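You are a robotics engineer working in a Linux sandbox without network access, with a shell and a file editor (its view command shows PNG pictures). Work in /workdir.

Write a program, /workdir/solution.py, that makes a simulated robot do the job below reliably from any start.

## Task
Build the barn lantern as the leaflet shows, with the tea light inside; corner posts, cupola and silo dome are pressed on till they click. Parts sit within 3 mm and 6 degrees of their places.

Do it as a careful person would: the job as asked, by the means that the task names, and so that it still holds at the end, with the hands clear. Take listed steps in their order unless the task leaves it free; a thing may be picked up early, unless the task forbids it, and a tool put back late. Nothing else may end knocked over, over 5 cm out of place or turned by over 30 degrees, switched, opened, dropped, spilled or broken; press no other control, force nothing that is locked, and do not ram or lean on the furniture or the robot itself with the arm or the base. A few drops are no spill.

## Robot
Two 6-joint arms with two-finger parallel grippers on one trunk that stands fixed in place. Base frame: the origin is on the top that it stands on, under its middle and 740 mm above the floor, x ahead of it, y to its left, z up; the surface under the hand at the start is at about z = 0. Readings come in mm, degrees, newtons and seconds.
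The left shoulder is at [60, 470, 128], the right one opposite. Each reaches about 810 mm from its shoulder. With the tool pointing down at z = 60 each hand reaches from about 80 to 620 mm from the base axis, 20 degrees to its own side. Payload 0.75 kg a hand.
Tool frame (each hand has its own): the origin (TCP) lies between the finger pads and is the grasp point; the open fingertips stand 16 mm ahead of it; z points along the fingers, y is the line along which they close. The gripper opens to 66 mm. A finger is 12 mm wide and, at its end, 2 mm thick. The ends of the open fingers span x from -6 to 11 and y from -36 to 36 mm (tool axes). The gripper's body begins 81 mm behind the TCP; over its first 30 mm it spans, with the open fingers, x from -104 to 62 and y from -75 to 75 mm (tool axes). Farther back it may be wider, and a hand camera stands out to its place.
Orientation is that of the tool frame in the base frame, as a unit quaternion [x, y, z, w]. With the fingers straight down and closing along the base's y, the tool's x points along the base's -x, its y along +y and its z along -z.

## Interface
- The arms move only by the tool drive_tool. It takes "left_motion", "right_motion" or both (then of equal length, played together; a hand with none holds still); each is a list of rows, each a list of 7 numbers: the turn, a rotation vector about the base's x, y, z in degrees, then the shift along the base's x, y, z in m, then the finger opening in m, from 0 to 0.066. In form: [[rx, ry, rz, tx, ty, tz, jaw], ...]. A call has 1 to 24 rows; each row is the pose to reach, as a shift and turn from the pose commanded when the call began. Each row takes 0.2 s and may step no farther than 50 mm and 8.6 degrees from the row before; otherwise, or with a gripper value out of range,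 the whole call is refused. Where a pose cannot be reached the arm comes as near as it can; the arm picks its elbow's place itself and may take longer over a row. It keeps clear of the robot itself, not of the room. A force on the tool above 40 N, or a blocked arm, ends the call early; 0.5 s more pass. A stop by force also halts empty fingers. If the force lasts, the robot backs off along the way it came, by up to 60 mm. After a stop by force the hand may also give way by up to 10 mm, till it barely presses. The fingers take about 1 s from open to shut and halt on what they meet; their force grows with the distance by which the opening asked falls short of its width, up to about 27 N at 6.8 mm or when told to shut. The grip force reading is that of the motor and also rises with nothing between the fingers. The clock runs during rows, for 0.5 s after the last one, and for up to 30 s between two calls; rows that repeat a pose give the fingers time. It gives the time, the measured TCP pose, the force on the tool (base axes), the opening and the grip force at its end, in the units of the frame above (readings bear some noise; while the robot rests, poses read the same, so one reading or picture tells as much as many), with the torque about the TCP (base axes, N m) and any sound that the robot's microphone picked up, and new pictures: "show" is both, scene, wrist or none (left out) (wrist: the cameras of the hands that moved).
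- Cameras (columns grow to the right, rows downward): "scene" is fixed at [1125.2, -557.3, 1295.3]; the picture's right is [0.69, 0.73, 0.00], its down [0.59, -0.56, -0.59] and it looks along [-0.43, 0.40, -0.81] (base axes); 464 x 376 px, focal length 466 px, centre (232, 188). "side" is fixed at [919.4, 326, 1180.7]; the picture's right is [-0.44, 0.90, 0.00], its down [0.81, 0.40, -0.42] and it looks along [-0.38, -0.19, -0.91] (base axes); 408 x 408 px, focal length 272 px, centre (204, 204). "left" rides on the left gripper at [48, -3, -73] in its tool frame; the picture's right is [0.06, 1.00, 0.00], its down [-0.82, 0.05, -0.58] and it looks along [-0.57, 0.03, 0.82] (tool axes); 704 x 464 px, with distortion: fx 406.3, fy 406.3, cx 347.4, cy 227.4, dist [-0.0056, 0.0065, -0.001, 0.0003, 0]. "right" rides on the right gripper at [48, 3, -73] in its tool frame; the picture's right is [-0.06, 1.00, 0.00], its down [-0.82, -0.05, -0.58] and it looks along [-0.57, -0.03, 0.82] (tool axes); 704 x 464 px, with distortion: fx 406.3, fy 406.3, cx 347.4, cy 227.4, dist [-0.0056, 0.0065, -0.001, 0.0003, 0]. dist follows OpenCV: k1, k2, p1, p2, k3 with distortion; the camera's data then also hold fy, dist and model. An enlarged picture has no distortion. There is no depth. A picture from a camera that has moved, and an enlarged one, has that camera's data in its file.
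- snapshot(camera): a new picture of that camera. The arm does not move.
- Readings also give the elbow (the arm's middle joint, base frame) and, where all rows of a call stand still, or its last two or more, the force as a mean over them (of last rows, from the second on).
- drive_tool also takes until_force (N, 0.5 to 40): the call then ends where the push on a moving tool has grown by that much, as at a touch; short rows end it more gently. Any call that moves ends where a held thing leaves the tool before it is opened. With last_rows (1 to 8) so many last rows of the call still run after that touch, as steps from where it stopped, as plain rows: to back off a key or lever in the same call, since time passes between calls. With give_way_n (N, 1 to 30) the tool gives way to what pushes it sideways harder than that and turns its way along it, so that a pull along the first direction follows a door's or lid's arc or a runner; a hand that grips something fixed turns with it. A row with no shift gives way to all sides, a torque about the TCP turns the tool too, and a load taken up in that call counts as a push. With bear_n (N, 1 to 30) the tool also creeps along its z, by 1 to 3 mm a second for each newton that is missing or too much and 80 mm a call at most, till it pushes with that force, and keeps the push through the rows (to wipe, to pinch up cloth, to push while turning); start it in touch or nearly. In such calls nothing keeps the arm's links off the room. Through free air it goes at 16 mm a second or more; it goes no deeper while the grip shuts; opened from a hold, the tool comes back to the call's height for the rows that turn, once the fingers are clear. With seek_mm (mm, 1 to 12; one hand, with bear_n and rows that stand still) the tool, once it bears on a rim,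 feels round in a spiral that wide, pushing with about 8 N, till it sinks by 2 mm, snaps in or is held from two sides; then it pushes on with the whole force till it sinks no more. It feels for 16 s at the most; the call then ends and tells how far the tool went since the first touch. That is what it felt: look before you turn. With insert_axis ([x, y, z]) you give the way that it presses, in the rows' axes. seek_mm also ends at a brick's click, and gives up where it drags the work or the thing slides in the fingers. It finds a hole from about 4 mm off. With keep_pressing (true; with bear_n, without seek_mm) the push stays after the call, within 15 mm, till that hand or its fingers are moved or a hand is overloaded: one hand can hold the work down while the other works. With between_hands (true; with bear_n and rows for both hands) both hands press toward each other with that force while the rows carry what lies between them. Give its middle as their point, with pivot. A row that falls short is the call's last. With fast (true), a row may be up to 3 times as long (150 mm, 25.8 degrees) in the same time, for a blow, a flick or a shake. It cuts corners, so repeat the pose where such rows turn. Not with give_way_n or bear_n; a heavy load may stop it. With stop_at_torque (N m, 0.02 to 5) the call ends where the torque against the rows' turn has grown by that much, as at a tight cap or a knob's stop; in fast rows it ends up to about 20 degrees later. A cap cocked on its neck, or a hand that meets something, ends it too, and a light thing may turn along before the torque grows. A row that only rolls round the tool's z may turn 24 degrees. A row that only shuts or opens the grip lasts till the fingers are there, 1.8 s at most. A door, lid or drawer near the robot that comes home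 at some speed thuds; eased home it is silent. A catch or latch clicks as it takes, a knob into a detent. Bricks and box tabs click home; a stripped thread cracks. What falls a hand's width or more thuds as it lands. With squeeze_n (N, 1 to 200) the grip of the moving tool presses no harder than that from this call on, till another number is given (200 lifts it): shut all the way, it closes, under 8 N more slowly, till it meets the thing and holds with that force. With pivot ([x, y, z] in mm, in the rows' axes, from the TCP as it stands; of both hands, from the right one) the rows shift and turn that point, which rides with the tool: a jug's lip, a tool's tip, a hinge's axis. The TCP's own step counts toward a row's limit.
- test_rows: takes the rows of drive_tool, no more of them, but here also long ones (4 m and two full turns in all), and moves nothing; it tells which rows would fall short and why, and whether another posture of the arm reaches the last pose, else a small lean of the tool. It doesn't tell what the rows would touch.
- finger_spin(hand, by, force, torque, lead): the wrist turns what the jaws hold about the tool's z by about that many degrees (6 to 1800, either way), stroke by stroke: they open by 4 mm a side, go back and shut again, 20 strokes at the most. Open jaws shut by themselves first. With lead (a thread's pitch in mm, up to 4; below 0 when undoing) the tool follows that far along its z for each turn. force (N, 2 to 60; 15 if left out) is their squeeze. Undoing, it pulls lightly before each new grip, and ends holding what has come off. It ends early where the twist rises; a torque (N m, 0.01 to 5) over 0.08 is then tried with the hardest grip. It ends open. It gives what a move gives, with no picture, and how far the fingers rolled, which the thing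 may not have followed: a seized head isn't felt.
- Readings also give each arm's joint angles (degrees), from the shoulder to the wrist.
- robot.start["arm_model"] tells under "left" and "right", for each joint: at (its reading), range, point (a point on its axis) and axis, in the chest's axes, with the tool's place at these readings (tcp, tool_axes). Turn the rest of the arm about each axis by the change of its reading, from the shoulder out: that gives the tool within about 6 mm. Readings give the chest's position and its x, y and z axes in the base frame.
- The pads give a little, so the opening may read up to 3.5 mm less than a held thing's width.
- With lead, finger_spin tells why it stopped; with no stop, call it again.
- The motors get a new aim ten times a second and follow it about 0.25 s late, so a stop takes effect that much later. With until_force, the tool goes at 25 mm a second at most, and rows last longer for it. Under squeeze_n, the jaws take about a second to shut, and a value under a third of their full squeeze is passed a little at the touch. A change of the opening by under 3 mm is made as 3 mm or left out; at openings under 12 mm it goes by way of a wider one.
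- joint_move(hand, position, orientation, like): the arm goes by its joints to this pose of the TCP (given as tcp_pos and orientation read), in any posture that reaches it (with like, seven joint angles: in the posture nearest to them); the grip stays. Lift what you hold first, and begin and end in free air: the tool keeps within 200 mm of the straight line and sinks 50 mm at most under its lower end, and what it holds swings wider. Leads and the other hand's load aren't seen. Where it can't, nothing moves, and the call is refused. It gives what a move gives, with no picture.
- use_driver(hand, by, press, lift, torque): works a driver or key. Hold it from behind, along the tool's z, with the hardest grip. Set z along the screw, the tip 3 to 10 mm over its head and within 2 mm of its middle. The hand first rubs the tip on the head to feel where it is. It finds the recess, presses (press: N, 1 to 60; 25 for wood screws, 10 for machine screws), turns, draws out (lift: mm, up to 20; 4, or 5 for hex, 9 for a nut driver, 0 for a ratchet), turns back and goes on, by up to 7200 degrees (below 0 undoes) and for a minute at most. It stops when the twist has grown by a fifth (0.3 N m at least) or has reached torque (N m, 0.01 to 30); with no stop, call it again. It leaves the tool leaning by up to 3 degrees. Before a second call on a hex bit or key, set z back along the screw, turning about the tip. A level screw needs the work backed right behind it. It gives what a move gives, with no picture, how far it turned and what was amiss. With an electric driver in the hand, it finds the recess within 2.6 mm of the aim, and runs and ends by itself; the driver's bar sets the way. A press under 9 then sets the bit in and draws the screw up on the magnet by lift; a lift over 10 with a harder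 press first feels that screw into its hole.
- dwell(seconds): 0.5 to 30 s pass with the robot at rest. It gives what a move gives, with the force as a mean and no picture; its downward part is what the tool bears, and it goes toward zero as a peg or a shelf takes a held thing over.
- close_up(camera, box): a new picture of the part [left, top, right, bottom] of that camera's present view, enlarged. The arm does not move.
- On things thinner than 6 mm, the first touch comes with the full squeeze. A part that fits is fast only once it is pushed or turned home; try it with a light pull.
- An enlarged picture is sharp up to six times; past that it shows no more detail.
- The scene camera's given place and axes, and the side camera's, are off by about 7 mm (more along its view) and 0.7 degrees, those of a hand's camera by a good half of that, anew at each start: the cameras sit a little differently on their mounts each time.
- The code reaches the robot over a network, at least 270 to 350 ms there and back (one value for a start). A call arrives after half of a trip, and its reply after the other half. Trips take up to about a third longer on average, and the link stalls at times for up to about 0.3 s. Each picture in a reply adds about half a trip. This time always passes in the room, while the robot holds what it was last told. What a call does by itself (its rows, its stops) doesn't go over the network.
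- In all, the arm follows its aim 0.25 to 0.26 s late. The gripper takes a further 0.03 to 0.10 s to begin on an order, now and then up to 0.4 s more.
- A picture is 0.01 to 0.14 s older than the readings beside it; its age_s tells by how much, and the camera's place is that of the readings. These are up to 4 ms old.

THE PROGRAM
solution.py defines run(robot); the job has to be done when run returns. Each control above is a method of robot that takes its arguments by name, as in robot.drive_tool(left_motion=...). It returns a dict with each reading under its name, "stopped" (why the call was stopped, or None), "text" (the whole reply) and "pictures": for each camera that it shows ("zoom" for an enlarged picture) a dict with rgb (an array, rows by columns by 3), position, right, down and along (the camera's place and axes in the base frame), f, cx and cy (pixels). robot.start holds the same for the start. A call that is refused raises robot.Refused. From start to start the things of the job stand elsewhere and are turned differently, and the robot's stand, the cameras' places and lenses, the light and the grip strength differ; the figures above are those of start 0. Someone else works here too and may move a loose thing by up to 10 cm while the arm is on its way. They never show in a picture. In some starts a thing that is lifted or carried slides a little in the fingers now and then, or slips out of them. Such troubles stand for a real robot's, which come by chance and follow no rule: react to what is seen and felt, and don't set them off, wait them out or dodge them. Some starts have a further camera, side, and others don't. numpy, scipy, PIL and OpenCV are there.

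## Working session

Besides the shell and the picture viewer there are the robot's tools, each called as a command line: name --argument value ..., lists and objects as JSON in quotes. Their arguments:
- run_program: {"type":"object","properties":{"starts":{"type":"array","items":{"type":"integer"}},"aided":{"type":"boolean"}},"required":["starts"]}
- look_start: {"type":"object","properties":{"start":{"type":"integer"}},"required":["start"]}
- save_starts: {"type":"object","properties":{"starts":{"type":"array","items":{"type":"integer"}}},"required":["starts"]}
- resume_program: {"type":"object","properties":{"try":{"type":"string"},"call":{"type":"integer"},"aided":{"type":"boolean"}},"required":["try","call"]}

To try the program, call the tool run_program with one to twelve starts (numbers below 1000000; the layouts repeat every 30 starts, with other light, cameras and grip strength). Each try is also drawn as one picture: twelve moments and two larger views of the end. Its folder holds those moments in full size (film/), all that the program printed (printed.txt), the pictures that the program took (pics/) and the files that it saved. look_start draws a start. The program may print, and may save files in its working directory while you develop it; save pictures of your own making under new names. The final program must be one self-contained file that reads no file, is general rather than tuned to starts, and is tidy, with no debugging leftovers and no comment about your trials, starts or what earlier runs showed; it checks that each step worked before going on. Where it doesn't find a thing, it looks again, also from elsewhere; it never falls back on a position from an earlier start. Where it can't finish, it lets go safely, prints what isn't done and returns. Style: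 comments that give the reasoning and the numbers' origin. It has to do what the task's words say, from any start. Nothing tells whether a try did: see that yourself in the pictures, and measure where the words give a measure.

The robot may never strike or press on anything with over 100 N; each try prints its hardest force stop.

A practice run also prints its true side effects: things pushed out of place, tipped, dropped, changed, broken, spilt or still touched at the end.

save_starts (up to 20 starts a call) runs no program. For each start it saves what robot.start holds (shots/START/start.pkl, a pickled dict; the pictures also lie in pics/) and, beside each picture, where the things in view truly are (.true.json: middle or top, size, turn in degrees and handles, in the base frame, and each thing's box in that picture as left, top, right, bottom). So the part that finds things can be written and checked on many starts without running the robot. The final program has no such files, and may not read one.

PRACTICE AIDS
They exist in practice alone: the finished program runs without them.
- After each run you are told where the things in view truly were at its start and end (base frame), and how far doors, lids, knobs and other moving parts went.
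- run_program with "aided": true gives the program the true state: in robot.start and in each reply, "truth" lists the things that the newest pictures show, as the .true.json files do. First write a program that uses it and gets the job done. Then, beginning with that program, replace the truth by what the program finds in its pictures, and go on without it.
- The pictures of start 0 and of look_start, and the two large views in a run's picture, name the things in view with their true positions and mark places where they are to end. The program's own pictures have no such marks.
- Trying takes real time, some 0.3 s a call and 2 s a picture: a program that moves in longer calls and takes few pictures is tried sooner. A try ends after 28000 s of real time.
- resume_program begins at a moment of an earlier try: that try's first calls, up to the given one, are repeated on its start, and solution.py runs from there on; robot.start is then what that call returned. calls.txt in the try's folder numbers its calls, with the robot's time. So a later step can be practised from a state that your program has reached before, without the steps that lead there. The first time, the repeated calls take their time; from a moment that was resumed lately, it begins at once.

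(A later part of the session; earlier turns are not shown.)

```bash
cd /workdir && cat src/01_geom.py src/02_shape.py src/03_parts.py
```

```text
import collections
import contextlib
import itertools

import cv2
import numpy as np
from scipy.optimize import least_squares, linear_sum_assignment
from scipy.sparse import csr_matrix
from scipy.sparse.csgraph import connected_components, dijkstra
from scipy.spatial import ConvexHull, cKDTree
from scipy.spatial.transform import Rotation

# ----------------------------------------------------------------------------
# Poses: 4 x 4 matrices; millimetres and degrees throughout
# ----------------------------------------------------------------------------

UP = np.array([0.0, 0.0, 1.0])


def unit(v):
    v = np.asarray(v, float)
    return v / np.maximum(np.linalg.norm(v, axis=-1, keepdims=True), 1e-12)


def pose(p=(0, 0, 0), R=np.eye(3)):
    T = np.eye(4)
    T[:3, :3], T[:3, 3] = R, p
    return T


def shift(x, y, z):
    return pose((x, y, z))


def turn(axis, degrees):
    """A turn about "x", "y" or "z"."""
    c, s = np.cos(np.radians(degrees)), np.sin(np.radians(degrees))
    i, j = {"x": (1, 2), "y": (2, 0), "z": (0, 1)}[axis]
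    T = np.eye(4)
    T[i, i], T[i, j], T[j, i], T[j, j] = c, -s, s, c
    return T


def flat(x, y, z, yaw):
    return shift(x, y, z) @ turn("z", yaw)


def inv(T):
    return pose(-T[:3, :3].T @ T[:3, 3], T[:3, :3].T)


def apply(T, points):
    return np.asarray(points, float) @ T[:3, :3].T + T[:3, 3]


def twist(v):
    """The pose of a shift v[:3] and a rotation vector v[3:]."""
    return pose(v[:3], cv2.Rodrigues(np.radians(np.asarray(v[3:], float)))[0])


def untwist(T):
    return np.r_[T[:3, 3], Rotation.from_matrix(T[:3, :3]).as_rotvec(degrees=True)]


def angle_between(a, b):
    return np.degrees(np.arccos(np.clip(unit(a) @ unit(b), -1, 1)))


def yaw_of(T):
    return np.degrees(np.arctan2(T[1, 0], T[0, 0]))


def wrap(degrees):
    return (degrees + 180) % 360 - 180


# ----------------------------------------------------------------------------
# Shapes: the lines that a camera sees, and convex pieces that hide or collide
# ----------------------------------------------------------------------------

def circle(r, x=0.0, y=0.0, n=40):
    a = np.arange(n) * 2 * np.pi / n
    return np.c_[x + r * np.cos(a), y + r * np.sin(a)]


def oblong(w, h, x=0.0, y=0.0):
    return np.array([(-1, -1), (1, -1), (1, 1), (-1, 1)]) * (w / 2, h / 2) + (x, y)


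def span(x0, x1, y0, y1):
    return oblong(x1 - x0, y1 - y0, (x0 + x1) / 2, (y0 + y1) / 2)


def mirrored(half):
    """A closed outline from its right half, given from the bottom up."""
    return np.array(list(half) + [(-x, z) for x, z in half[::-1] if x > 0], float)


def lattice(*axes):
    return np.stack(np.meshgrid(*axes, indexing="ij"), -1).reshape(-1, len(axes)).astype(float)


def steps(reach, step):
    return step * np.arange(-round(reach / step), round(reach / step) + 1)


class Shape:
    CREASE = np.cos(np.radians(20))  # a flatter bend shows only as an outline

    def __init__(self):
        self.lines = np.zeros((0, 13))  # two ends, two face normals, 1 for a crease or paint
        self.pieces = []                # the corners of each convex piece

    def draw(self, a, b, n1, n2, crease=None):
        a, b, n1, n2 = np.broadcast_arrays(*np.atleast_2d(a, b, n1, n2))
        crease = (n1 * n2).sum(1) < self.CREASE if crease is None else np.full(len(a), crease)
        self.lines = np.vstack([self.lines, np.c_[a, b, n1, n2, crease]])

    def paint(self, outline, T):
        """A figure in the xy plane of T that is seen from its +z side."""
        P = apply(T, np.c_[outline, np.zeros(len(outline))])
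        self.draw(P, np.roll(P, -1, 0), T[:3, 2], T[:3, 2], True)

    def loft(self, *levels, T=np.eye(4), drawn=True, solid=True, crease=None):
        """The convex piece through outlines given as (outline, height)."""
        points = apply(T, np.vstack([np.c_[o, np.full(len(o), z)] for o, z in levels]))
        if solid:
            self.pieces.append(points)
        if drawn:
            hull = ConvexHull(points)
            normals = hull.equations[:, :3]
            bent = (normals[:, None] * normals[hull.neighbors]).sum(2) < 0.99999
            i, k = np.nonzero(bent & (hull.neighbors > np.arange(len(normals))[:, None]))
            self.draw(points[hull.simplices[i, k - 1]], points[hull.simplices[i, k - 2]],
                      normals[i], normals[hull.neighbors[i, k]], crease)

    def prism(self, outline, low, high, **options):
        self.loft((outline, low), (outline, high), **options)

    def lathe(self, *profile, crease=None):
        """A convex turned piece about z; the profile lists (radius, height)."""
        self.loft(*[(circle(r), z) for r, z in profile], solid=False, crease=crease)
        self.loft(*[(circle(r, n=16), z) for r, z in profile], drawn=False)

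    def ring(self, r, z):
        P = np.c_[circle(r), np.full(40, z)]
        self.draw(P, np.roll(P, -1, 0), unit(P * (1, 1, 0)), unit(P * (1, 1, 0)), True)

    def board(self, outline, pieces=None, figures=(), half=2.0):
        """A board in the xz plane: its anticlockwise outline, and figures on both faces."""
        P = np.insert(np.asarray(outline, float), 1, 0.0, axis=1)
        Q, y = np.roll(P, -1, 0), np.array([0, 1.0, 0])
        normals = unit(np.cross(Q - P, -y))
        self.draw(P - half * y, P + half * y, np.roll(normals, 1, 0), normals)
        for side in (-y, y):
            self.draw(P + half * side, Q + half * side, normals, side)
        for piece in pieces or [outline]:
            self.prism(piece, -half, half, T=turn("x", 90), drawn=False)
        for figure, side in itertools.product(figures, (-1, 1)):
            self.paint(figure * (1, side), turn("x", 90 * side) @ shift(0, 0, half))

    def add(self, other, T):
        L, R = other.lines, T[:3, :3].T
        moved = np.c_[apply(T, L[:, :3]), apply(T, L[:, 3:6]), L[:, 6:9] @ R, L[:, 9:12] @ R, L[:, 12]]
        self.lines = np.vstack([self.lines, moved])
        self.pieces += [apply(T, piece) for piece in other.pieces]

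    def finish(self, spacing=5.0):
        """Works out the pieces' planes, and a cloud of points on them that lie so far apart."""
        hulls = [ConvexHull(piece) for piece in self.pieces]
        planes = [np.unique(hull.equations.round(4), axis=0) for hull in hulls]
        for i, (faces, piece) in enumerate(zip(planes, self.pieces)):
            if np.ptp(piece, axis=0).min() > 80:  # planes along a big piece's edges keep distances true there
                normals = unit([a[:3] + b[:3] for a, b in itertools.combinations(faces, 2) if a[:3] @ b[:3] > -0.9])
                planes[i] = np.vstack([faces, np.c_[normals, -(piece @ normals.T).max(0)]])
        self.planes, self.first = np.vstack(planes), np.cumsum([0] + [len(p) for p in planes[:-1]])
        self.corners = np.vstack(self.pieces)
        self.low, self.high = self.corners.min(0), self.corners.max(0)
        self.middle = (self.low + self.high) / 2
        self.radius = np.linalg.norm(self.corners - self.middle, axis=1).max()
        cloud = [self.corners]
        for triangle in np.vstack([hull.points[hull.simplices] for hull in hulls]):
            shares = lattice(*[np.linspace(0, 1, int(np.ptp(triangle, axis=0).max() / spacing) + 2)] * 2)
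            cloud.append(triangle[0] + shares[shares.sum(1) < 1.001] @ (triangle[1:] - triangle[0]))
        cloud = np.vstack(cloud)
        self.cloud = cloud[np.unique(np.round(cloud / spacing) @ (1, 1e3, 1e6), return_index=True)[1]]
        return self

    def distance(self, points):
        """How far points lie outside (never too much; below 0 inside)."""
        d = np.maximum(self.low - points, points - self.high).max(1)
        near = d < 20 + self.radius / 5
        if near.any():
            beyond = points[near] @ self.planes[:, :3].T + self.planes[:, 3]
            d[near] = np.maximum(d[near], np.maximum.reduceat(beyond, self.first, axis=1).min(1))
        return d

    def hides(self, points, eye, grow):
        """Which points have the shape, grown by so much, between them and the eye."""
        hidden = np.zeros(len(points), bool)
        ray = eye - points
        t = np.clip(((self.middle - points) * ray).sum(1) / (ray * ray).sum(1), 0, 1)
        near = np.linalg.norm(points + t[:, None] * ray - self.middle, axis=1) < self.radius + 2 * abs(grow)
        if near.any():
            out = points[near] @ self.planes[:, :3].T + (self.planes[:, 3] - grow)
            rate = ray[near] @ self.planes[:, :3].T
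            cross = -out / np.where(np.abs(rate) < 1e-9, 1e-9, rate)
            enter = np.maximum.reduceat(np.where(rate < -1e-9, cross, 0), self.first, axis=1)
            leave = np.minimum.reduceat(np.where(rate >= -1e-9, cross, 1), self.first, axis=1)
            housing = 1 - 25 / np.linalg.norm(ray[near], axis=1, keepdims=True)  # a camera's own hides nothing
            hidden[near] = (np.maximum(enter, 0) < np.minimum(leave, housing)).any(1)
        return hidden


def resting(shape, R):
    """The pose, turned by R, in which a shape lies on the plane z = 0 with its middle over the origin."""
    return shift(*-apply(R, shape.middle)[:2], -apply(R, shape.corners)[:, 2].min()) @ R


# ----------------------------------------------------------------------------
# The kit and the robot as shapes. All sizes were measured in enlarged pictures.
# A part's origin is the middle of its foot.
# ----------------------------------------------------------------------------

YARD = 14.3                # height of the base's top
FELT = 8.0                 # height of a tray's top
BARN = -28.0               # the barn's middle on the base, along x
HOLES = oblong(84, 92, BARN)
SILO_AT, FENCE_AT = (62, 22), (62, -48)


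def base_shape():
    s = Shape()
    corners = np.roll(oblong(184, 124), 2, 0)
    outline = np.vstack([circle(6, x, y, 12)[np.arange(3 * i, 3 * i + 4) % 12] for i, (x, y) in enumerate(corners)])
    s.prism(outline, 0, YARD, drawn=False)
    for figure in [outline, circle(19.7, BARN), circle(21.7, *SILO_AT), oblong(57, 4.8, *FENCE_AT),
                   *[oblong(10.6, 10.6, *hole) for hole in HOLES]]:
        s.paint(figure, shift(0, 0, YARD))
    return s.finish(10)


def tea_light_shape():
    s = Shape()
    s.lathe((18, 0), (19, 1.4), (19, 16.3), (17.8, 17.5), crease=False)
    s.lathe((2.2, 17.5), (4.4, 23), (3, 30), (0.4, 37), crease=False)
    s.ring(18.7, 16.7)
    return s.finish()


def post_shape():
    s = Shape()
    s.loft((oblong(7.6, 7.6), 0), (oblong(10, 10), 2), (oblong(10, 10), 8.5))
    s.loft((oblong(8.6, 8.6), 8.5), (oblong(8.6, 8.6), 69.5), (oblong(5.6, 5.6), 72.5))
    rib, tip = span(2.4, 7, 2.4, 7), span(3.9, 7, 3.9, 7)
    for yaw in (0, 90, 180, 270):
        s.loft((rib, 8.5), (rib, 69.5), (tip, 72.5), T=turn("z", yaw))
    return s.finish()


def side_wall_shape():
    s = Shape()
    s.board(mirrored([(39.8, 0), (41.3, 3), (41.3, 64)]), figures=[oblong(22, 24, x, 38) for x in (-18, 18)])
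    return s.finish()


def gable_shape(door):
    s = Shape()
    wall, gable = [(35.8, 0), (37.3, 3), (37.3, 64.5)], [(48.8, 64.5), (48.8, 66.3), (34, 90), (0, 104)]
    s.board(mirrored(wall + gable), [mirrored(wall), mirrored(gable)], [circle(11, 0, 76), door])
    return s.finish()


def roof_shape():
    s = Shape()
    edge = np.array([(0, 45.3), (34, 31.3), (54.3, 0), (56.7, 1.6), (36, 33.7), (0, 48.5)])
    slabs = [edge[i] * (side, 1) for i in ([0, 1, 4, 5], [1, 2, 3, 4]) for side in (-1, 1)]
    s.board(mirrored(edge), slabs, half=59)
    for side, y, i in itertools.product((-1, 1), (-56, 56), (3, 4)):  # where the white trim ends
        (x0, z0), (x1, z1) = edge[i], edge[i + 1]
        normal = unit((side * (z1 - z0), 0, x0 - x1))
        s.draw((side * x0, y, z0), (side * x1, y, z1), normal, normal, True)
    s.prism(oblong(24, 24), 43.6, 60.5)
    s.lathe((4, 60.5), (4, 67.5), (3, 69))
    return s.finish(7)


def cupola_shape():
    s = Shape()
    s.lathe((11, 0), (11, 15))
    s.lathe((14, 15), (14, 16.5), (2, 25))
    s.lathe((1.5, 25), (1.5, 35.2), (0.3, 37.2), crease=False)
    for z in (4, 5, 7, 8, 10, 11):
        s.ring(11.15, z)
    return s.finish(4)


def vane_shape():
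    s = Shape()
    a = np.radians(np.linspace(-166, 166, 25))
    body = np.c_[5.4 + 17 * np.cos(a), 21.5 + 8.5 * np.sin(a)]
    tail = np.array([body[-1], (-22.3, 29.3), (-19.6, 21.5), (-22.3, 13.7), body[0]])
    s.board(np.vstack([body, tail[1:4]]), [body, tail], [circle(1.6, 15.6, 23.5, 12)])
    s.lathe((5, 0), (5, 13))
    return s.finish(4)


def silo_shape():
    s = Shape()
    s.lathe((20, 0), (21, 1.5), (21, 92.2))
    s.lathe((10, 92.2), (10, 97.7), (8.5, 99.2))
    for z, edge in itertools.product((21, 37, 53, 69, 85), (-0.7, 0.7)):
        s.ring(21.2, z + edge)
    return s.finish(6)


def dome_shape():
    s = Shape()
    s.lathe((22.2, 0), *[(22.2 * np.cos(a), 9 + 14 * np.sin(a)) for a in np.radians(np.arange(0, 89, 11))],
            crease=False)
    return s.finish()


def fence_shape():
    s = Shape()
    pickets = [(x + dx, z) for x in (24.5, 14.7, 4.9)
               for dx, z in ((3.5, 31), (3.5, 35), (0, 39), (-3.5, 35), (-3.5, 31))]
    foot = [(26.8, 0), (28, 2)]
    s.board(mirrored(foot + pickets[1:]), [mirrored(foot + [(28, 35), (24.5, 39)])],
            [oblong(2.8, 7.3, x, 23.5) for x in steps(19.6, 9.8)])
    return s.finish()


def tray_layout(side):
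    """What stands in the holders of the left (1) or the right (-1) tray, and where."""
    things = [("side wall", 35, -67), ("rear wall" if side > 0 else "door wall", -5, 60),
              ("post", 105, 38), ("post", 105, 93)] + [("fence", -40, -72)] * (side > 0)
    return [(name, flat(x, side * y, FELT, 90)) for name, x, y in things]


def tray_shape(side):
    s = Shape()
    s.prism(oblong(290, 260), 0, FELT, drawn=False)
    s.paint(oblong(284, 254), shift(0, 0, FELT))
    for name, T in tray_layout(side):
        if name == "post":
            s.prism(oblong(26, 26), 0, 9, T=T)
        else:
            for y in (-6, 6):
                s.prism(oblong(42 if name in ("side wall", "fence") else 64, 7, 0, y), 0, 11.5, T=T)
    if side > 0:
        s.prism(oblong(3, 3, -105, -25), FELT, FELT + 12, drawn=False)  # a pin meant for the vane
    return s.finish(20)


def leaflet_shape():
    """An A3 sheet that leans back from the origin; a row of steps and the dark plan view are drawn."""
    s = Shape()
    s.loft((span(-190, 2, -210, 210), 0), (span(-160, -150, -210, 210), 265), drawn=False)
    for figure in span(-210, 210, 0, 299), span(-200, 200, 93, 180), span(70, 168, 10, 78):
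        s.paint(figure, shift(0, 0, 4) @ turn("y", 60) @ turn("z", 90))
    return s.finish(20)


def finger_shape(side):
    """A finger whose tip lies against the plane y = 0. Only the wedge at its end is drawn."""
    s = Shape()
    tip, neck, bulge, root = [(span(*box) * (1, side), z) for box, z in (
        ((-1.3, 8.7, -0.1, 1.45), 16), ((-13.6, 15.3, 3.3, 16.7), -18),
        ((-24, 31, 5, 26), -46), ((-18, 24, 6, 27), -72))]
    s.loft(tip, neck, crease=False)
    s.lines = s.lines[s.lines[:, [2, 5]].max(1) > 0]
    s.loft(neck, bulge, root, drawn=False)
    return s.finish(6)


def blocks(*boxes, spacing=16):
    s = Shape()
    for *outline, low, high in boxes:
        s.prism(span(*outline), low, high, drawn=False)
    return s.finish(spacing)


FINGERS = {side: finger_shape(side) for side in (-1, 1)}
# The rail in two steps, the motor, the wrist, the camera, and a bracket opposite.
PALM = blocks((-20, 23, -77, 77, -90, -68), (-34, 32, -77, 77, -101, -87), (-41, 16, -32, 32, -135, -100),
              (-38, 38, -38, 38, -225, -135), (30, 63, -24, 24, -93, -70), (-111, -40, -26, 26, -140, -95))
FOREARM = blocks((-25, 75, -45, 45, -45, 45), (75, 160, -22, 22, -22, 22), (160, 316, -30, 30, -28, 28))
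UPPER_ARM = blocks((60, 306, -25, 25, -5, 72))
PAD = np.array([3.7, 0.0, 13.0])  # the fingers flare, so they pinch here, just behind their ends


# A place on a part where the fingers can pinch it: the turn of their closing line from its y, its width
# there, a cost, and how much farther than usual the fingers reach past it. Deep is better, as parts may slide.
Pinch = collections.namedtuple("Pinch", "at yaw width cost depth", defaults=(0, 0))
Grasp = collections.namedtuple("Grasp", "tool width opening")  # the tool's pose in the part's frame


class Kind:
    """One sort of part: its shape, how it is pinched, how it may lie and how it goes into its seat.

    ways: in so many turns about its upright it fits alike. entry: how deep it goes in.
    falls: the turns from upright in which it can come to rest. hue: a strong colour at its middle.
    clicks: for a part that is pressed on, the height at which the fingertips press it and their gap.
    """
    ROUND = 24

    def __init__(self, shape, ways, entry, pinches, falls, stands=True, clicks=None, hue=None):
        self.shape, self.ways, self.entry = shape, ways, entry
        self.stands, self.clicks, self.hue = stands, clicks, hue
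        self.rests = [np.eye(4)] + [turn(axis, degrees) for axis, degrees in falls]
        self.spins = np.array([turn("z", 360 * i / ways) for i in range(ways)])
        # One row for each way of holding it; the poses in a row differ by turns that leave the part alike.
        rows = [(flat(*at, yaw + flip) @ turn("y", 180 - slant) @ pose(depth * UP - PAD), width, cost, slant)
                for at, yaw, width, cost, depth in pinches for flip in (0, 180)[:1 + ways % 2] for slant in steps(140, 5)]
        tools, self.widths, self.costs, self.slants = map(np.array, zip(*rows))
        self.tools = self.spins @ tools[:, None]

    def grasp(self, row, way):
        return Grasp(self.tools[row, way], self.widths[row], min(1.1 * self.widths[row] + 14, 66))


def board_kind(shape, entry, deep, shallow, aside):
    pinches = [Pinch((0, 0, deep), 0, 4)] + [Pinch((x, 0, shallow), 0, 4, 0.5 + abs(x) / 40) for x in (0, -aside, aside)]
    return Kind(shape, 2, entry, pinches, [("x", 90)], stands=False)


KIT = {
    # The base is pinched by the rims between its recesses and its edge.
    "base": Kind(base_shape(), 1, 0, [Pinch((62, 55.9, 12.5), 0, 24.3), Pinch((90.9, 22, 12.5), 90, 14.3),
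                                      Pinch((BARN, 43.9, 12.5), 0, 48.3), Pinch((BARN, -43.9, 12.5), 0, 48.3)], []),
    "tea light": Kind(tea_light_shape(), Kind.ROUND, 8,
                      [Pinch((0, 0, 13.5), 0, 38), Pinch((0, 0, 15.5), 0, 38, 0.4), Pinch((0, 0, 24.5), 0, 8.8, 1.5)],
                      [("y", 90), ("y", 133)], hue=38),
    "post": Kind(post_shape(), 4, 8.5, [Pinch((0, 0, 56), 0, 14), Pinch((0, 0, 62), 0, 14, 0.5)], [("y", 89)],
                 stands=False, clicks=(72.5, 0)),
    "side wall": board_kind(side_wall_shape(), 64, 50, 57, 15),
    "rear wall": board_kind(gable_shape(span(-19, 19, 10, 48)), 64, 91, 81, 20),
    "door wall": board_kind(gable_shape(span(-19.5, 19.5, 0, 45.5)), 64, 91, 81, 20),
    "roof": Kind(roof_shape(), 2, 12,
                 [Pinch((0, 0, 51), 90, 24), Pinch((0, 0, 54), 90, 24, 0.6), Pinch((0, 0, 54.5), 0, 24, 0.7)],
                 [("x", 90), ("y", 123), ("y", 135)]),
    "cupola": Kind(cupola_shape(), Kind.ROUND, 8.5, [Pinch((0, 0, 14.5), 0, 28, 0, 4), Pinch((0, 0, 13.5), 0, 28, 0.4)],
                   [("y", 78), ("y", 124)], clicks=(21.5, 14)),
    # The fish is pinched by its flanks, or from nose to tail; when it lies, a little above its middle plane.
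    "vane": Kind(vane_shape(), 1, 12.5,
                 [Pinch((3, 0, 21), 0, 4), Pinch((0, 0, 23), 0, 4, 0.3), Pinch((0, 0, 21.5), 90, 44.5, 1, 8),
                  Pinch((0, 0, 5.5), 90, 10, 1), *[Pinch((0, y, 21.5), 90, 44.5, 1.2) for y in (-3.7, 3.7)]],
                 [("x", 98), ("x", -98)], hue=207),
    "silo": Kind(silo_shape(), Kind.ROUND, 8, [Pinch((0, 0, 76), 0, 42), Pinch((0, 0, 62), 0, 42, 0.3, 6)], [("y", 90)]),
    "dome": Kind(dome_shape(), Kind.ROUND, 7, [Pinch((0, 0, z), 0, 44.4, (z - 5.5) / 5) for z in (5.5, 7, 8.5)],
                 [("y", 180)], clicks=(22.3, 14)),
    "fence": board_kind(fence_shape(), 8, 24, 31, 12),
}

# The leaflet's steps in their order: for each part, what it sits on and where in that thing's frame.
LEAFLET = [
    [("tea light", "base", shift(BARN, 0, YARD - 8))],
    [("post", "base", shift(*hole, YARD - 8.5)) for hole in HOLES],
    [("side wall", "base", flat(BARN + x, 0, YARD, 90)) for x in (-42, 42)],
    [("rear wall", "base", shift(BARN, 46, YARD)), ("door wall", "base", shift(BARN, -46, YARD))],
    [("roof", "base", shift(BARN, 0, 73))],
    [("cupola", "roof", shift(0, 0, 60.5))],
    [("vane", "cupola", flat(0, 0, 24.8, 180))],
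    [("silo", "base", shift(*SILO_AT, YARD - 8))],
    [("dome", "silo", shift(0, 0, 92.2))],
    [("fence", "base", shift(*FENCE_AT, YARD - 8))],
]
```

```bash
cd /workdir && cat src/04_fit.py src/05_kin.py
```

```text
# ----------------------------------------------------------------------------
# Vision: poses are fitted so that the shapes' lines lie on the pictures' edges
# ----------------------------------------------------------------------------

class Frame:
    """A pose in its parent's frame. With a shape it is a body that can be seen and touched."""

    def __init__(self, local, parent=None, shape=None, grow=-0.15):
        self.local, self.parent, self.shape = local, parent, shape
        self.grow = grow  # how much larger it counts, where it hides things or is to be kept clear of

    @property
    def world(self):
        return self.local if self.parent is None else self.parent.world @ self.local

    def put(self, world, parent=None):
        self.parent = parent
        self.local = world if parent is None else inv(parent.world) @ world

    def chain(self):
        return [self] + (self.parent.chain() if self.parent else [])

    @property
    def middle(self):
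        return apply(self.world, self.shape.middle)


def camera_pose(picture):
    axes = np.c_[picture["right"], picture["down"], picture["along"]]
    return pose(picture["position"], Rotation.from_matrix(axes).as_matrix())


def unhidden(points, eyes, bodies, own=None):
    """Which points have none of these bodies between them and their eye."""
    eyes, free = np.broadcast_to(eyes, points.shape), np.ones(len(points), bool)
    for body in dict.fromkeys(bodies):
        back, grow = inv(body.world), -0.15 if body is own else body.grow
        free[free] = ~body.shape.hides(apply(back, points[free]), apply(back, eyes[free]), grow)
    return free


class View:
    """A picture, the frame of its camera, and the robot's pieces that stood in the way."""
    BINS = 8

    def __init__(self, picture, camera, screens=()):
        self.picture, self.camera, self.screens = picture, camera, list(screens)
        self.rgb = np.asarray(picture["rgb"])
        self.f = np.array([picture["f"], picture.get("fy", picture["f"])], float)
        self.centre = np.array([picture["cx"], picture["cy"]]) - 0.5  # array index of the axis
        self.dist = np.array(picture["dist"], float) if picture.get("dist") is not None else None
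        self.size = np.array(self.rgb.shape[1::-1])
        self.smooth = cv2.GaussianBlur(self.rgb.astype(np.float32), (0, 0), 0.8)
        self.maps = {}

    @property
    def eye(self):
        return self.camera.world[:3, 3]

    def pixels(self, P):
        """Pixels of points given in the camera's frame."""
        xy = P[..., :2] / np.maximum(P[..., 2:], 1.0)
        if self.dist is not None:
            k1, k2, p1, p2, k3 = self.dist
            x, y = np.clip(xy[..., 0], -2, 2), np.clip(xy[..., 1], -2, 2)
            r2 = x * x + y * y
            xy = xy * (1 + r2 * (k1 + r2 * (k2 + r2 * k3)))[..., None] + np.stack(
                [2 * p1 * x * y + p2 * (r2 + 2 * x * x), p1 * (r2 + 2 * y * y) + 2 * p2 * x * y], -1)
        return xy * self.f + self.centre

    def project(self, points):
        return self.pixels(apply(inv(self.camera.world), points))

    def on_plane(self, pixels, z):
        """Where the rays of these pixels meet the level plane at z."""
        T = self.camera.world
        xy = (np.asarray(pixels, float).reshape(-1, 2) - self.centre) / self.f
        rays = np.c_[xy, np.ones(len(xy))] @ T[:3, :3].T
        return T[:3, 3] + rays * ((z - T[2, 3]) / np.minimum(rays[:, 2:], -0.02))

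    def inside(self, uv, margin=2):
        return ((uv > margin) & (uv < self.size - 1 - margin)).all(-1)

    def scale(self, point):
        """Pixels for each millimetre at that point."""
        return self.f[0] / max(apply(inv(self.camera.world), point)[2], 20)

    def shows(self, points, bodies):
        shown = self.inside(self.project(points), 8)
        shown[shown] = unhidden(points[shown], self.eye, [*bodies, *self.screens])
        return shown

    def outline(self, body, bodies, spacing=5.0, limit=500):
        """Points on the body's visible lines (own frame), their pixels and normals in the picture.

        With None for bodies, nothing but the body itself hides any, not even the picture's edge.
        """
        T = inv(self.camera.world) @ body.world
        L = body.shape.lines
        sight = unit(inv(T)[:3, 3] - (L[:, :3] + L[:, 3:6]) / 2)
        f1, f2 = (sight * L[:, 6:9]).sum(1), (sight * L[:, 9:12]).sum(1)
        L = L[(f1 * f2 < 0) | ((L[:, 12] > 0) & (np.maximum(f1, f2) > 0.1))]
        a, b = apply(T, L[:, :3]), apply(T, L[:, 3:6])
        length = np.linalg.norm(self.pixels(a) - self.pixels(b), axis=1) * (np.minimum(a[:, 2], b[:, 2]) > 15)
        ends = np.r_[0, np.cumsum(length)]
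        s = np.arange(spacing / 2, ends[-1], max(spacing, ends[-1] / (8 * limit)))
        i = np.searchsorted(ends, s, "right") - 1
        along = L[i, 3:6] - L[i, :3]
        P = L[i, :3] + along * ((s - ends[i]) / length[i])[:, None]
        uv = self.pixels(apply(T, P))
        keep = np.flatnonzero(self.inside(uv) | (bodies is None))
        keep = keep[::len(keep) // (2 * limit) + 1]
        hiders = [body] if bodies is None else [body, *bodies, *self.screens]
        keep = keep[unhidden(apply(body.world, P[keep]), self.eye, hiders, body)]
        P, uv = P[keep], uv[keep]
        t = unit(self.pixels(apply(T, P + 0.1 * unit(along[keep]))) - uv)
        return P, uv, t[:, ::-1] * (1, -1)

    def edges_across(self, uv, normals, reach):
        """The strongest edges on each search line: offsets in pixels, and strengths from 0 to 1."""
        steps = np.arange(-reach - 2, reach + 3, dtype=float)
        tangents = normals[:, ::-1] * (1, -1)
        profile = 0
        for side in (-1.5, 0, 1.5):
            at = ((uv + side * tangents)[:, None] + steps[:, None] * normals[:, None]).astype(np.float32)
            profile = profile + cv2.remap(self.smooth, at, None, cv2.INTER_LINEAR, borderMode=cv2.BORDER_REPLICATE) / 3
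        slope = np.linalg.norm(profile[:, 2:] - profile[:, :-2], axis=2) / 2
        before, mid, after = slope[:, :-2], slope[:, 1:-1], slope[:, 2:]
        peak = (mid >= before) & (mid > after)
        offset = steps[2:-2] + 0.5 * (before - after) / np.minimum(before - 2 * mid + after, -1e-6) * peak
        # Grain gives slopes up to about 2 grey levels a pixel; from 10 on an edge is beyond doubt.
        strength = np.clip(mid - 1.5, 0, None) * peak
        best = np.argsort(-strength, axis=1)[:, :6]
        strength = np.take_along_axis(strength, best, 1)
        return np.take_along_axis(offset, best, 1), strength / (strength + 4)

    def edge_maps(self, slack):
        """For each direction of a normal, how much of such an edge lies within slack pixels, in per cent.

        Returns the maps, and how many pixels lie between their entries.
        """
        stride = (slack + 1) // 2
        if slack not in self.maps:
            gx, gy = (cv2.Sobel(self.smooth, cv2.CV_32F, *d, scale=1 / 8) for d in ((1, 0), (0, 1)))
            xx, xy, yy = (cv2.GaussianBlur((a * b).sum(2), (0, 0), 0.7) for a, b in ((gx, gx), (gx, gy), (gy, gy)))
            maps = []
            for a in np.arange(self.BINS) * np.pi / self.BINS:
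                c, s = np.float32(np.cos(a)), np.float32(np.sin(a))
                across = np.sqrt(np.abs(c * c * xx + 2 * c * s * xy + s * s * yy))
                along = np.sqrt(np.abs(s * s * xx - 2 * c * s * xy + c * c * yy))
                g = np.clip(across - 2 * along - 0.8, 0, None)
                g = cv2.dilate(g / (g + 4), np.ones((2 * slack - 1,) * 2, np.uint8))
                # Amid clutter an edge is met by chance, so it counts for less there.
                g = cv2.GaussianBlur(g, (0, 0), 0.6 * slack) - 0.6 * cv2.blur(g, (8 * slack + 9,) * 2)
                maps.append(np.pad(np.int8(100 * g[::stride, ::stride][1:-1, 1:-1]), 1))
            self.maps[slack] = np.array(maps)
        return self.maps[slack], stride

    def tinted(self, points, hue):
        """Which points are seen within about 7 mm of a strong colour with this hue, in degrees."""
        h, s, v = cv2.split(cv2.cvtColor(self.smooth / 255, cv2.COLOR_RGB2HSV))
        mask = np.uint8((np.abs(wrap(h - hue)) < 22) & (s > 0.4) & (v > 0.12))
        mask = cv2.dilate(mask, np.ones((int(14 * self.scale(self.on_plane(self.size / 2, 0)[0])) + 1,) * 2, np.uint8))
        columns, rows = np.clip(self.project(points), 0, self.size - 1).astype(int).T
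        return mask[rows, columns] > 0

    def bins(self, normals):
        return np.round(np.arctan2(normals[:, 1], normals[:, 0]) * self.BINS / np.pi).astype(int) % self.BINS


def coloured(views, points, hue, share, bodies):
    """Which points have this hue in more than that share of the views that show them."""
    tints = np.array([view.tinted(points, hue) for view in views])
    some = tints.any(0)
    some[some] = sum(view.shows(points[some], bodies) * (tint[some] - share) for view, tint in zip(views, tints)) > 0
    return some


def scan(views, body, T, shifts, shown, slack):
    """How well the body's lines lie within slack mm of edges, at pose T plus each shift.

    shown tells for each view and shift whether the body would be in sight there.
    """
    total, count = np.zeros(len(shifts)), np.full(len(shifts), 15.0 * len(views) ** 0.5)
    for view, there in zip(views, shown):
        if there.any():
            ghost = Frame(pose(shifts[there].mean(0)) @ T, None, body.shape)
            P, _, normals = view.outline(ghost, None, 3, 60)
            maps, stride = view.edge_maps(int(np.clip(round(slack * view.scale(ghost.middle)), 1, 8)))
            C, (height, width), centre = view.camera.world, maps.shape[1:], np.float32(view.centre / stride + 0.5)
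            near = np.float32(apply(inv(C) @ T, P)) + np.float32(shifts[there] @ C[:3, :3])[:, None]
            depth = np.maximum(near[..., 2], 10) / np.float32(view.f[0] / stride)
            u = np.clip((near[..., 0] / depth + centre[0]).astype(int), 0, width - 1)
            v = np.clip((near[..., 1] / depth + centre[1]).astype(int), 0, height - 1)
            total[there] += maps.take((view.bins(normals) * height + v) * width + u).sum(1) / 100
            count[there] += len(P)
    return total / count


def fit(views, seen, free, bodies=(), slack=(3.0, 1.0)):
    """Moves the free frames until the seen bodies' lines lie on edges in all views.

    free maps each frame to how well it is known: six deviations (mm, degrees) about its own axes.
    slack gives for each round how far, in mm, a line may lie from its edge. Every point weighs all
    edges near it, ever more narrowly, so that shadows and clutter lose their pull.
    Returns for each seen body and view the number of points, and the share that lie on an edge.
    """
    column = {f: slice(6 * i, 6 * i + 6) for i, f in enumerate(free)}
    start = {f: f.local.copy() for f in free}
    # Sizes are known only to some tenths of a millimetre, so a small thing's size says little about its distance.
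    swell = np.zeros(len(seen))
    prior = 1 / np.r_[np.ravel(list(free.values())), [0.3 / body.shape.radius ** 1.15 for body in seen]] ** 2
    report = {}
    for reach_mm in slack:
        sets = []
        for view, (k, body) in itertools.product(views, enumerate(seen)):
            P, uv, normals = view.outline(body, bodies)
            report[body, view] = (0, 0.0)
            if len(P) >= 4:
                reach = int(np.clip(reach_mm * view.scale(body.middle), 3, 60))
                offsets, strengths = view.edges_across(uv, normals, reach)
                sets.append((view, k, P, normals, (uv * normals).sum(1)[:, None] + offsets, strengths, reach))
        for step in range(7):
            H = np.diag(prior)
            g = -prior * np.concatenate([untwist(inv(start[f]) @ f.local) for f in free] + [swell])
            for view, k, P, normals, edges, strengths, reach in sets:
                body, C = seen[k], view.camera.world
                W = apply(body.world, P + swell[k] * (P - body.shape.middle))
                Pc = apply(inv(C), W)
                miss = edges - (view.pixels(Pc) * normals).sum(1)[:, None]
                width = max(0.9, 0.15 * view.f[0] / Pc[0, 2], reach * 0.6 ** (step + 1))
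                like = strengths * np.exp(-0.5 * (miss / width) ** 2)
                share = like / (like.sum(1, keepdims=True) + 0.12)
                weight = share.sum(1)
                error = (share * miss).sum(1) / (weight + 1e-9)
                # Neighbouring points err alike, hence the extra 1.5 pixels.
                weight = weight / (width + 1.5) ** 2
                n = normals * view.f / Pc[:, 2:]
                pull = np.c_[n, -(n * Pc[:, :2]).sum(1) / Pc[:, 2]] @ C[:3, :3].T
                J = np.zeros((len(P), len(prior)))
                J[:, k - len(seen)] = (pull * (W - body.middle)).sum(1)
                for sign, frame in ((1, body), (-1, view.camera)):
                    for f in set(frame.chain()) & set(free):
                        F = f.world
                        J[:, column[f]] += sign * np.c_[pull @ F[:3, :3],
                                                        np.radians(np.cross(W - F[:3, 3], pull)) @ F[:3, :3]]
                H += J.T @ (J * weight[:, None])
                g += J.T @ (weight * error)
                near = np.abs(miss) < max(1.6, 0.25 * view.f[0] / Pc[0, 2])
                report[body, view] = (len(P), float(((strengths > 0.15) & near).any(1).mean()))
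            change = np.linalg.solve(H, g)
            swell += change[-len(seen):]
            for f in free:
                f.local = f.local @ twist(change[column[f]])
    return report


def tally(report, bodies):
    counts = np.array([v for (body, _), v in report.items() if body in bodies] + [(6, 0.0)])
    return counts[:, 0].sum(), counts.prod(1).sum()


def agreement(report, *bodies):
    """The share of the bodies' lines that fit found on edges; few points count for less."""
    points, hits = tally(report, bodies)
    return hits / points


def refuted(report, *bodies):
    """Whether enough of the bodies should have been in sight to say that they are not there."""
    points, hits = tally(report, bodies)
    return points > 60 and hits < 0.45 * points


def cameras_of(views):
    """The hands' cameras as free frames, with the play that the calibration leaves them."""
    return {view.camera.parent: (0.6, 0.6, 0.6, 0.2, 0.2, 0.2) for view in views if view.camera.parent}


def refit(views, body, T, play, bodies, slack):
    """Fits the body from pose T on, with play given in the table's axes. Returns agreement and pose."""
    pivot = Frame(pose(apply(T, body.shape.middle)))
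    ghost = Frame(inv(pivot.world) @ T, pivot, body.shape)
    cameras = {frame: frame.local for frame in cameras_of(views)}
    report = fit(views, [ghost], {pivot: play, **cameras_of(views)}, [b for b in bodies if b is not body], slack)
    for frame in cameras:  # this is only a trial
        frame.local = cameras[frame]
    return agreement(report, ghost), ghost.world


Match = collections.namedtuple("Match", "sharpness agreement pose")


def search(views, body, turns, places, play, bodies, slack, tile=130.0, tries=6):
    """Tries the body with each turn at each place, fits the likeliest and returns them, best first."""
    hints = []
    tiles = np.floor((places[:, :2] - places[:, :2].min(0)) / tile) @ (1, 1000)
    others = [b for b in bodies if b is not body]
    for here in (places[tiles == t] for t in np.unique(tiles)):
        shown = [view.shows(here + apply(turns[0], body.shape.middle), others) for view in views]
        for R in turns:
            scores = scan(views, body, R, here, shown, slack)
            hints.append((scores.max(), pose(here[scores.argmax()]) @ R))
    matches, tried = [], []
    for _, T in sorted(hints, key=lambda hint: -hint[0]):
        corners = apply(T, body.shape.corners)
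        if len(tried) < tries and all(np.abs(corners - other).max() > 4 * slack for other in tried):
            tried.append(corners)
            share, T = refit(views, body, T, play, bodies, (2 * slack, slack, slack / 2))
            shown = [view.shows(apply(T, [body.shape.middle]), others) for view in views]
            matches.append(Match(scan(views, body, T, np.zeros((1, 3)), shown, 0)[0], share, T))
    return sorted(matches, key=lambda match: -match.sharpness * match.agreement)


# ----------------------------------------------------------------------------
# The arm's kinematics
# ----------------------------------------------------------------------------

class Linkage:
    """Shoulder turn, shoulder, elbow, forearm roll, wrist bend and wrist roll of one arm.

    The angles are those of a right arm; the left arm reads its three rolls the other way.
    """
    REAL = [0, 1, 3, 4, 5, 6]  # the third of the seven joints read is a dummy

    def __init__(self, model, chest):
        points = np.array(model["point"]) + chest
        self.shoulder = points[1]
        self.upper = np.linalg.norm(points[3] - points[1])
        self.fore = np.linalg.norm(points[5] - points[3])
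        self.hand = np.linalg.norm(np.array(model["tcp"]) + chest - points[5])
        s = np.sign(model["axis"][0][2])
        self.signs = np.array([s, 1, 1, s, 1, s])
        self.limits = np.array(model["range"], float)[self.REAL]
        self.crook = np.degrees(np.arctan2(60, 300))  # the elbow sits 60 mm off the 300 mm upper arm

    def to_reading(self, q):
        return np.insert(q * self.signs, 2, 0.0).tolist()

    def links(self, q):
        """Frames of the shoulder, the elbow, the wrist and the tool."""
        shoulder = pose(self.shoulder) @ turn("z", q[0]) @ turn("y", q[1] + self.crook - 90)
        elbow = shoulder @ shift(self.upper, 0, 0) @ turn("y", q[2] - self.crook) @ turn("x", q[3])
        wrist = elbow @ shift(self.fore, 0, 0) @ turn("y", q[4])
        return shoulder, elbow, wrist, wrist @ turn("x", q[5]) @ shift(self.hand, 0, 0) @ turn("y", 90)

    def tool(self, q):
        return self.links(q)[3]

    def torques(self, q, force=(0, 0, 0), at=(0, 0, 0)):
        """Joint torques in N m from the arm's weight, and from a force at a point of the tool."""
        shoulder, elbow, wrist, tool = self.links(q)
        axes = np.array([UP, shoulder[:3, 1], shoulder[:3, 1], elbow[:3, 0], wrist[:3, 1], wrist[:3, 0]])
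        pivots = np.repeat([shoulder[:3, 3], elbow[:3, 3], wrist[:3, 3]], 2, axis=0)
        loads = [(elbow[:3, 3], -6 * UP, 2), (wrist[:3, 3], -3 * UP, 3), (apply(wrist, (70, 0, 0)), -5.4 * UP, 6),
                 (apply(tool, at), force, 6)]
        return sum((np.arange(6) < n) * (np.cross(p - pivots, f) * axes).sum(1) for p, f, n in loads) / 1000

    def solve(self, T):
        """Joint angles for tool poses (elbow up, wrist bent downward), and their room in degrees.

        The room is the least distance from a joint's limit, a stretched elbow or a straight wrist.
        """
        w = T[..., :3, 3] - self.hand * T[..., :3, 2] - self.shoulder
        azimuth, r = np.arctan2(w[..., 1], w[..., 0]), np.hypot(w[..., 0], w[..., 1])
        d = np.hypot(r, w[..., 2])
        cosine = (d * d - self.upper ** 2 - self.fore ** 2) / (2 * self.upper * self.fore)
        bend = np.arccos(np.clip(cosine, -1, 1))
        lean = np.arctan2(r, w[..., 2]) - np.arctan2(self.fore * np.sin(bend), self.upper + self.fore * np.cos(bend))
        ca, sa, cp, sp = np.cos(azimuth), np.sin(azimuth), np.sin(lean + bend), -np.cos(lean + bend)
        forearm = np.stack([ca * cp, sa * cp, -sp, -sa, ca, 0 * ca, ca * sp, sa * sp, cp], -1)
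        M = forearm.reshape(T[..., :3, :3].shape) @ T[..., :3, :3]  # the tool's axes, seen from the forearm
        q = np.degrees(np.stack([azimuth, lean, bend, np.arctan2(M[..., 1, 2], -M[..., 2, 2]),
                                 np.arccos(np.clip(M[..., 0, 2], -1, 1)), np.arctan2(M[..., 0, 1], -M[..., 0, 0])], -1))
        q = q + (0, -self.crook, self.crook, 0, 0, 0)
        room = np.minimum(q - self.limits[:, 0], self.limits[:, 1] - q).min(-1)
        room = np.minimum(room, np.minimum(np.degrees(bend), q[..., 4]) - 15)
        return q, np.where(cosine > 1, -15 - 100 * (cosine - 1), room)
```

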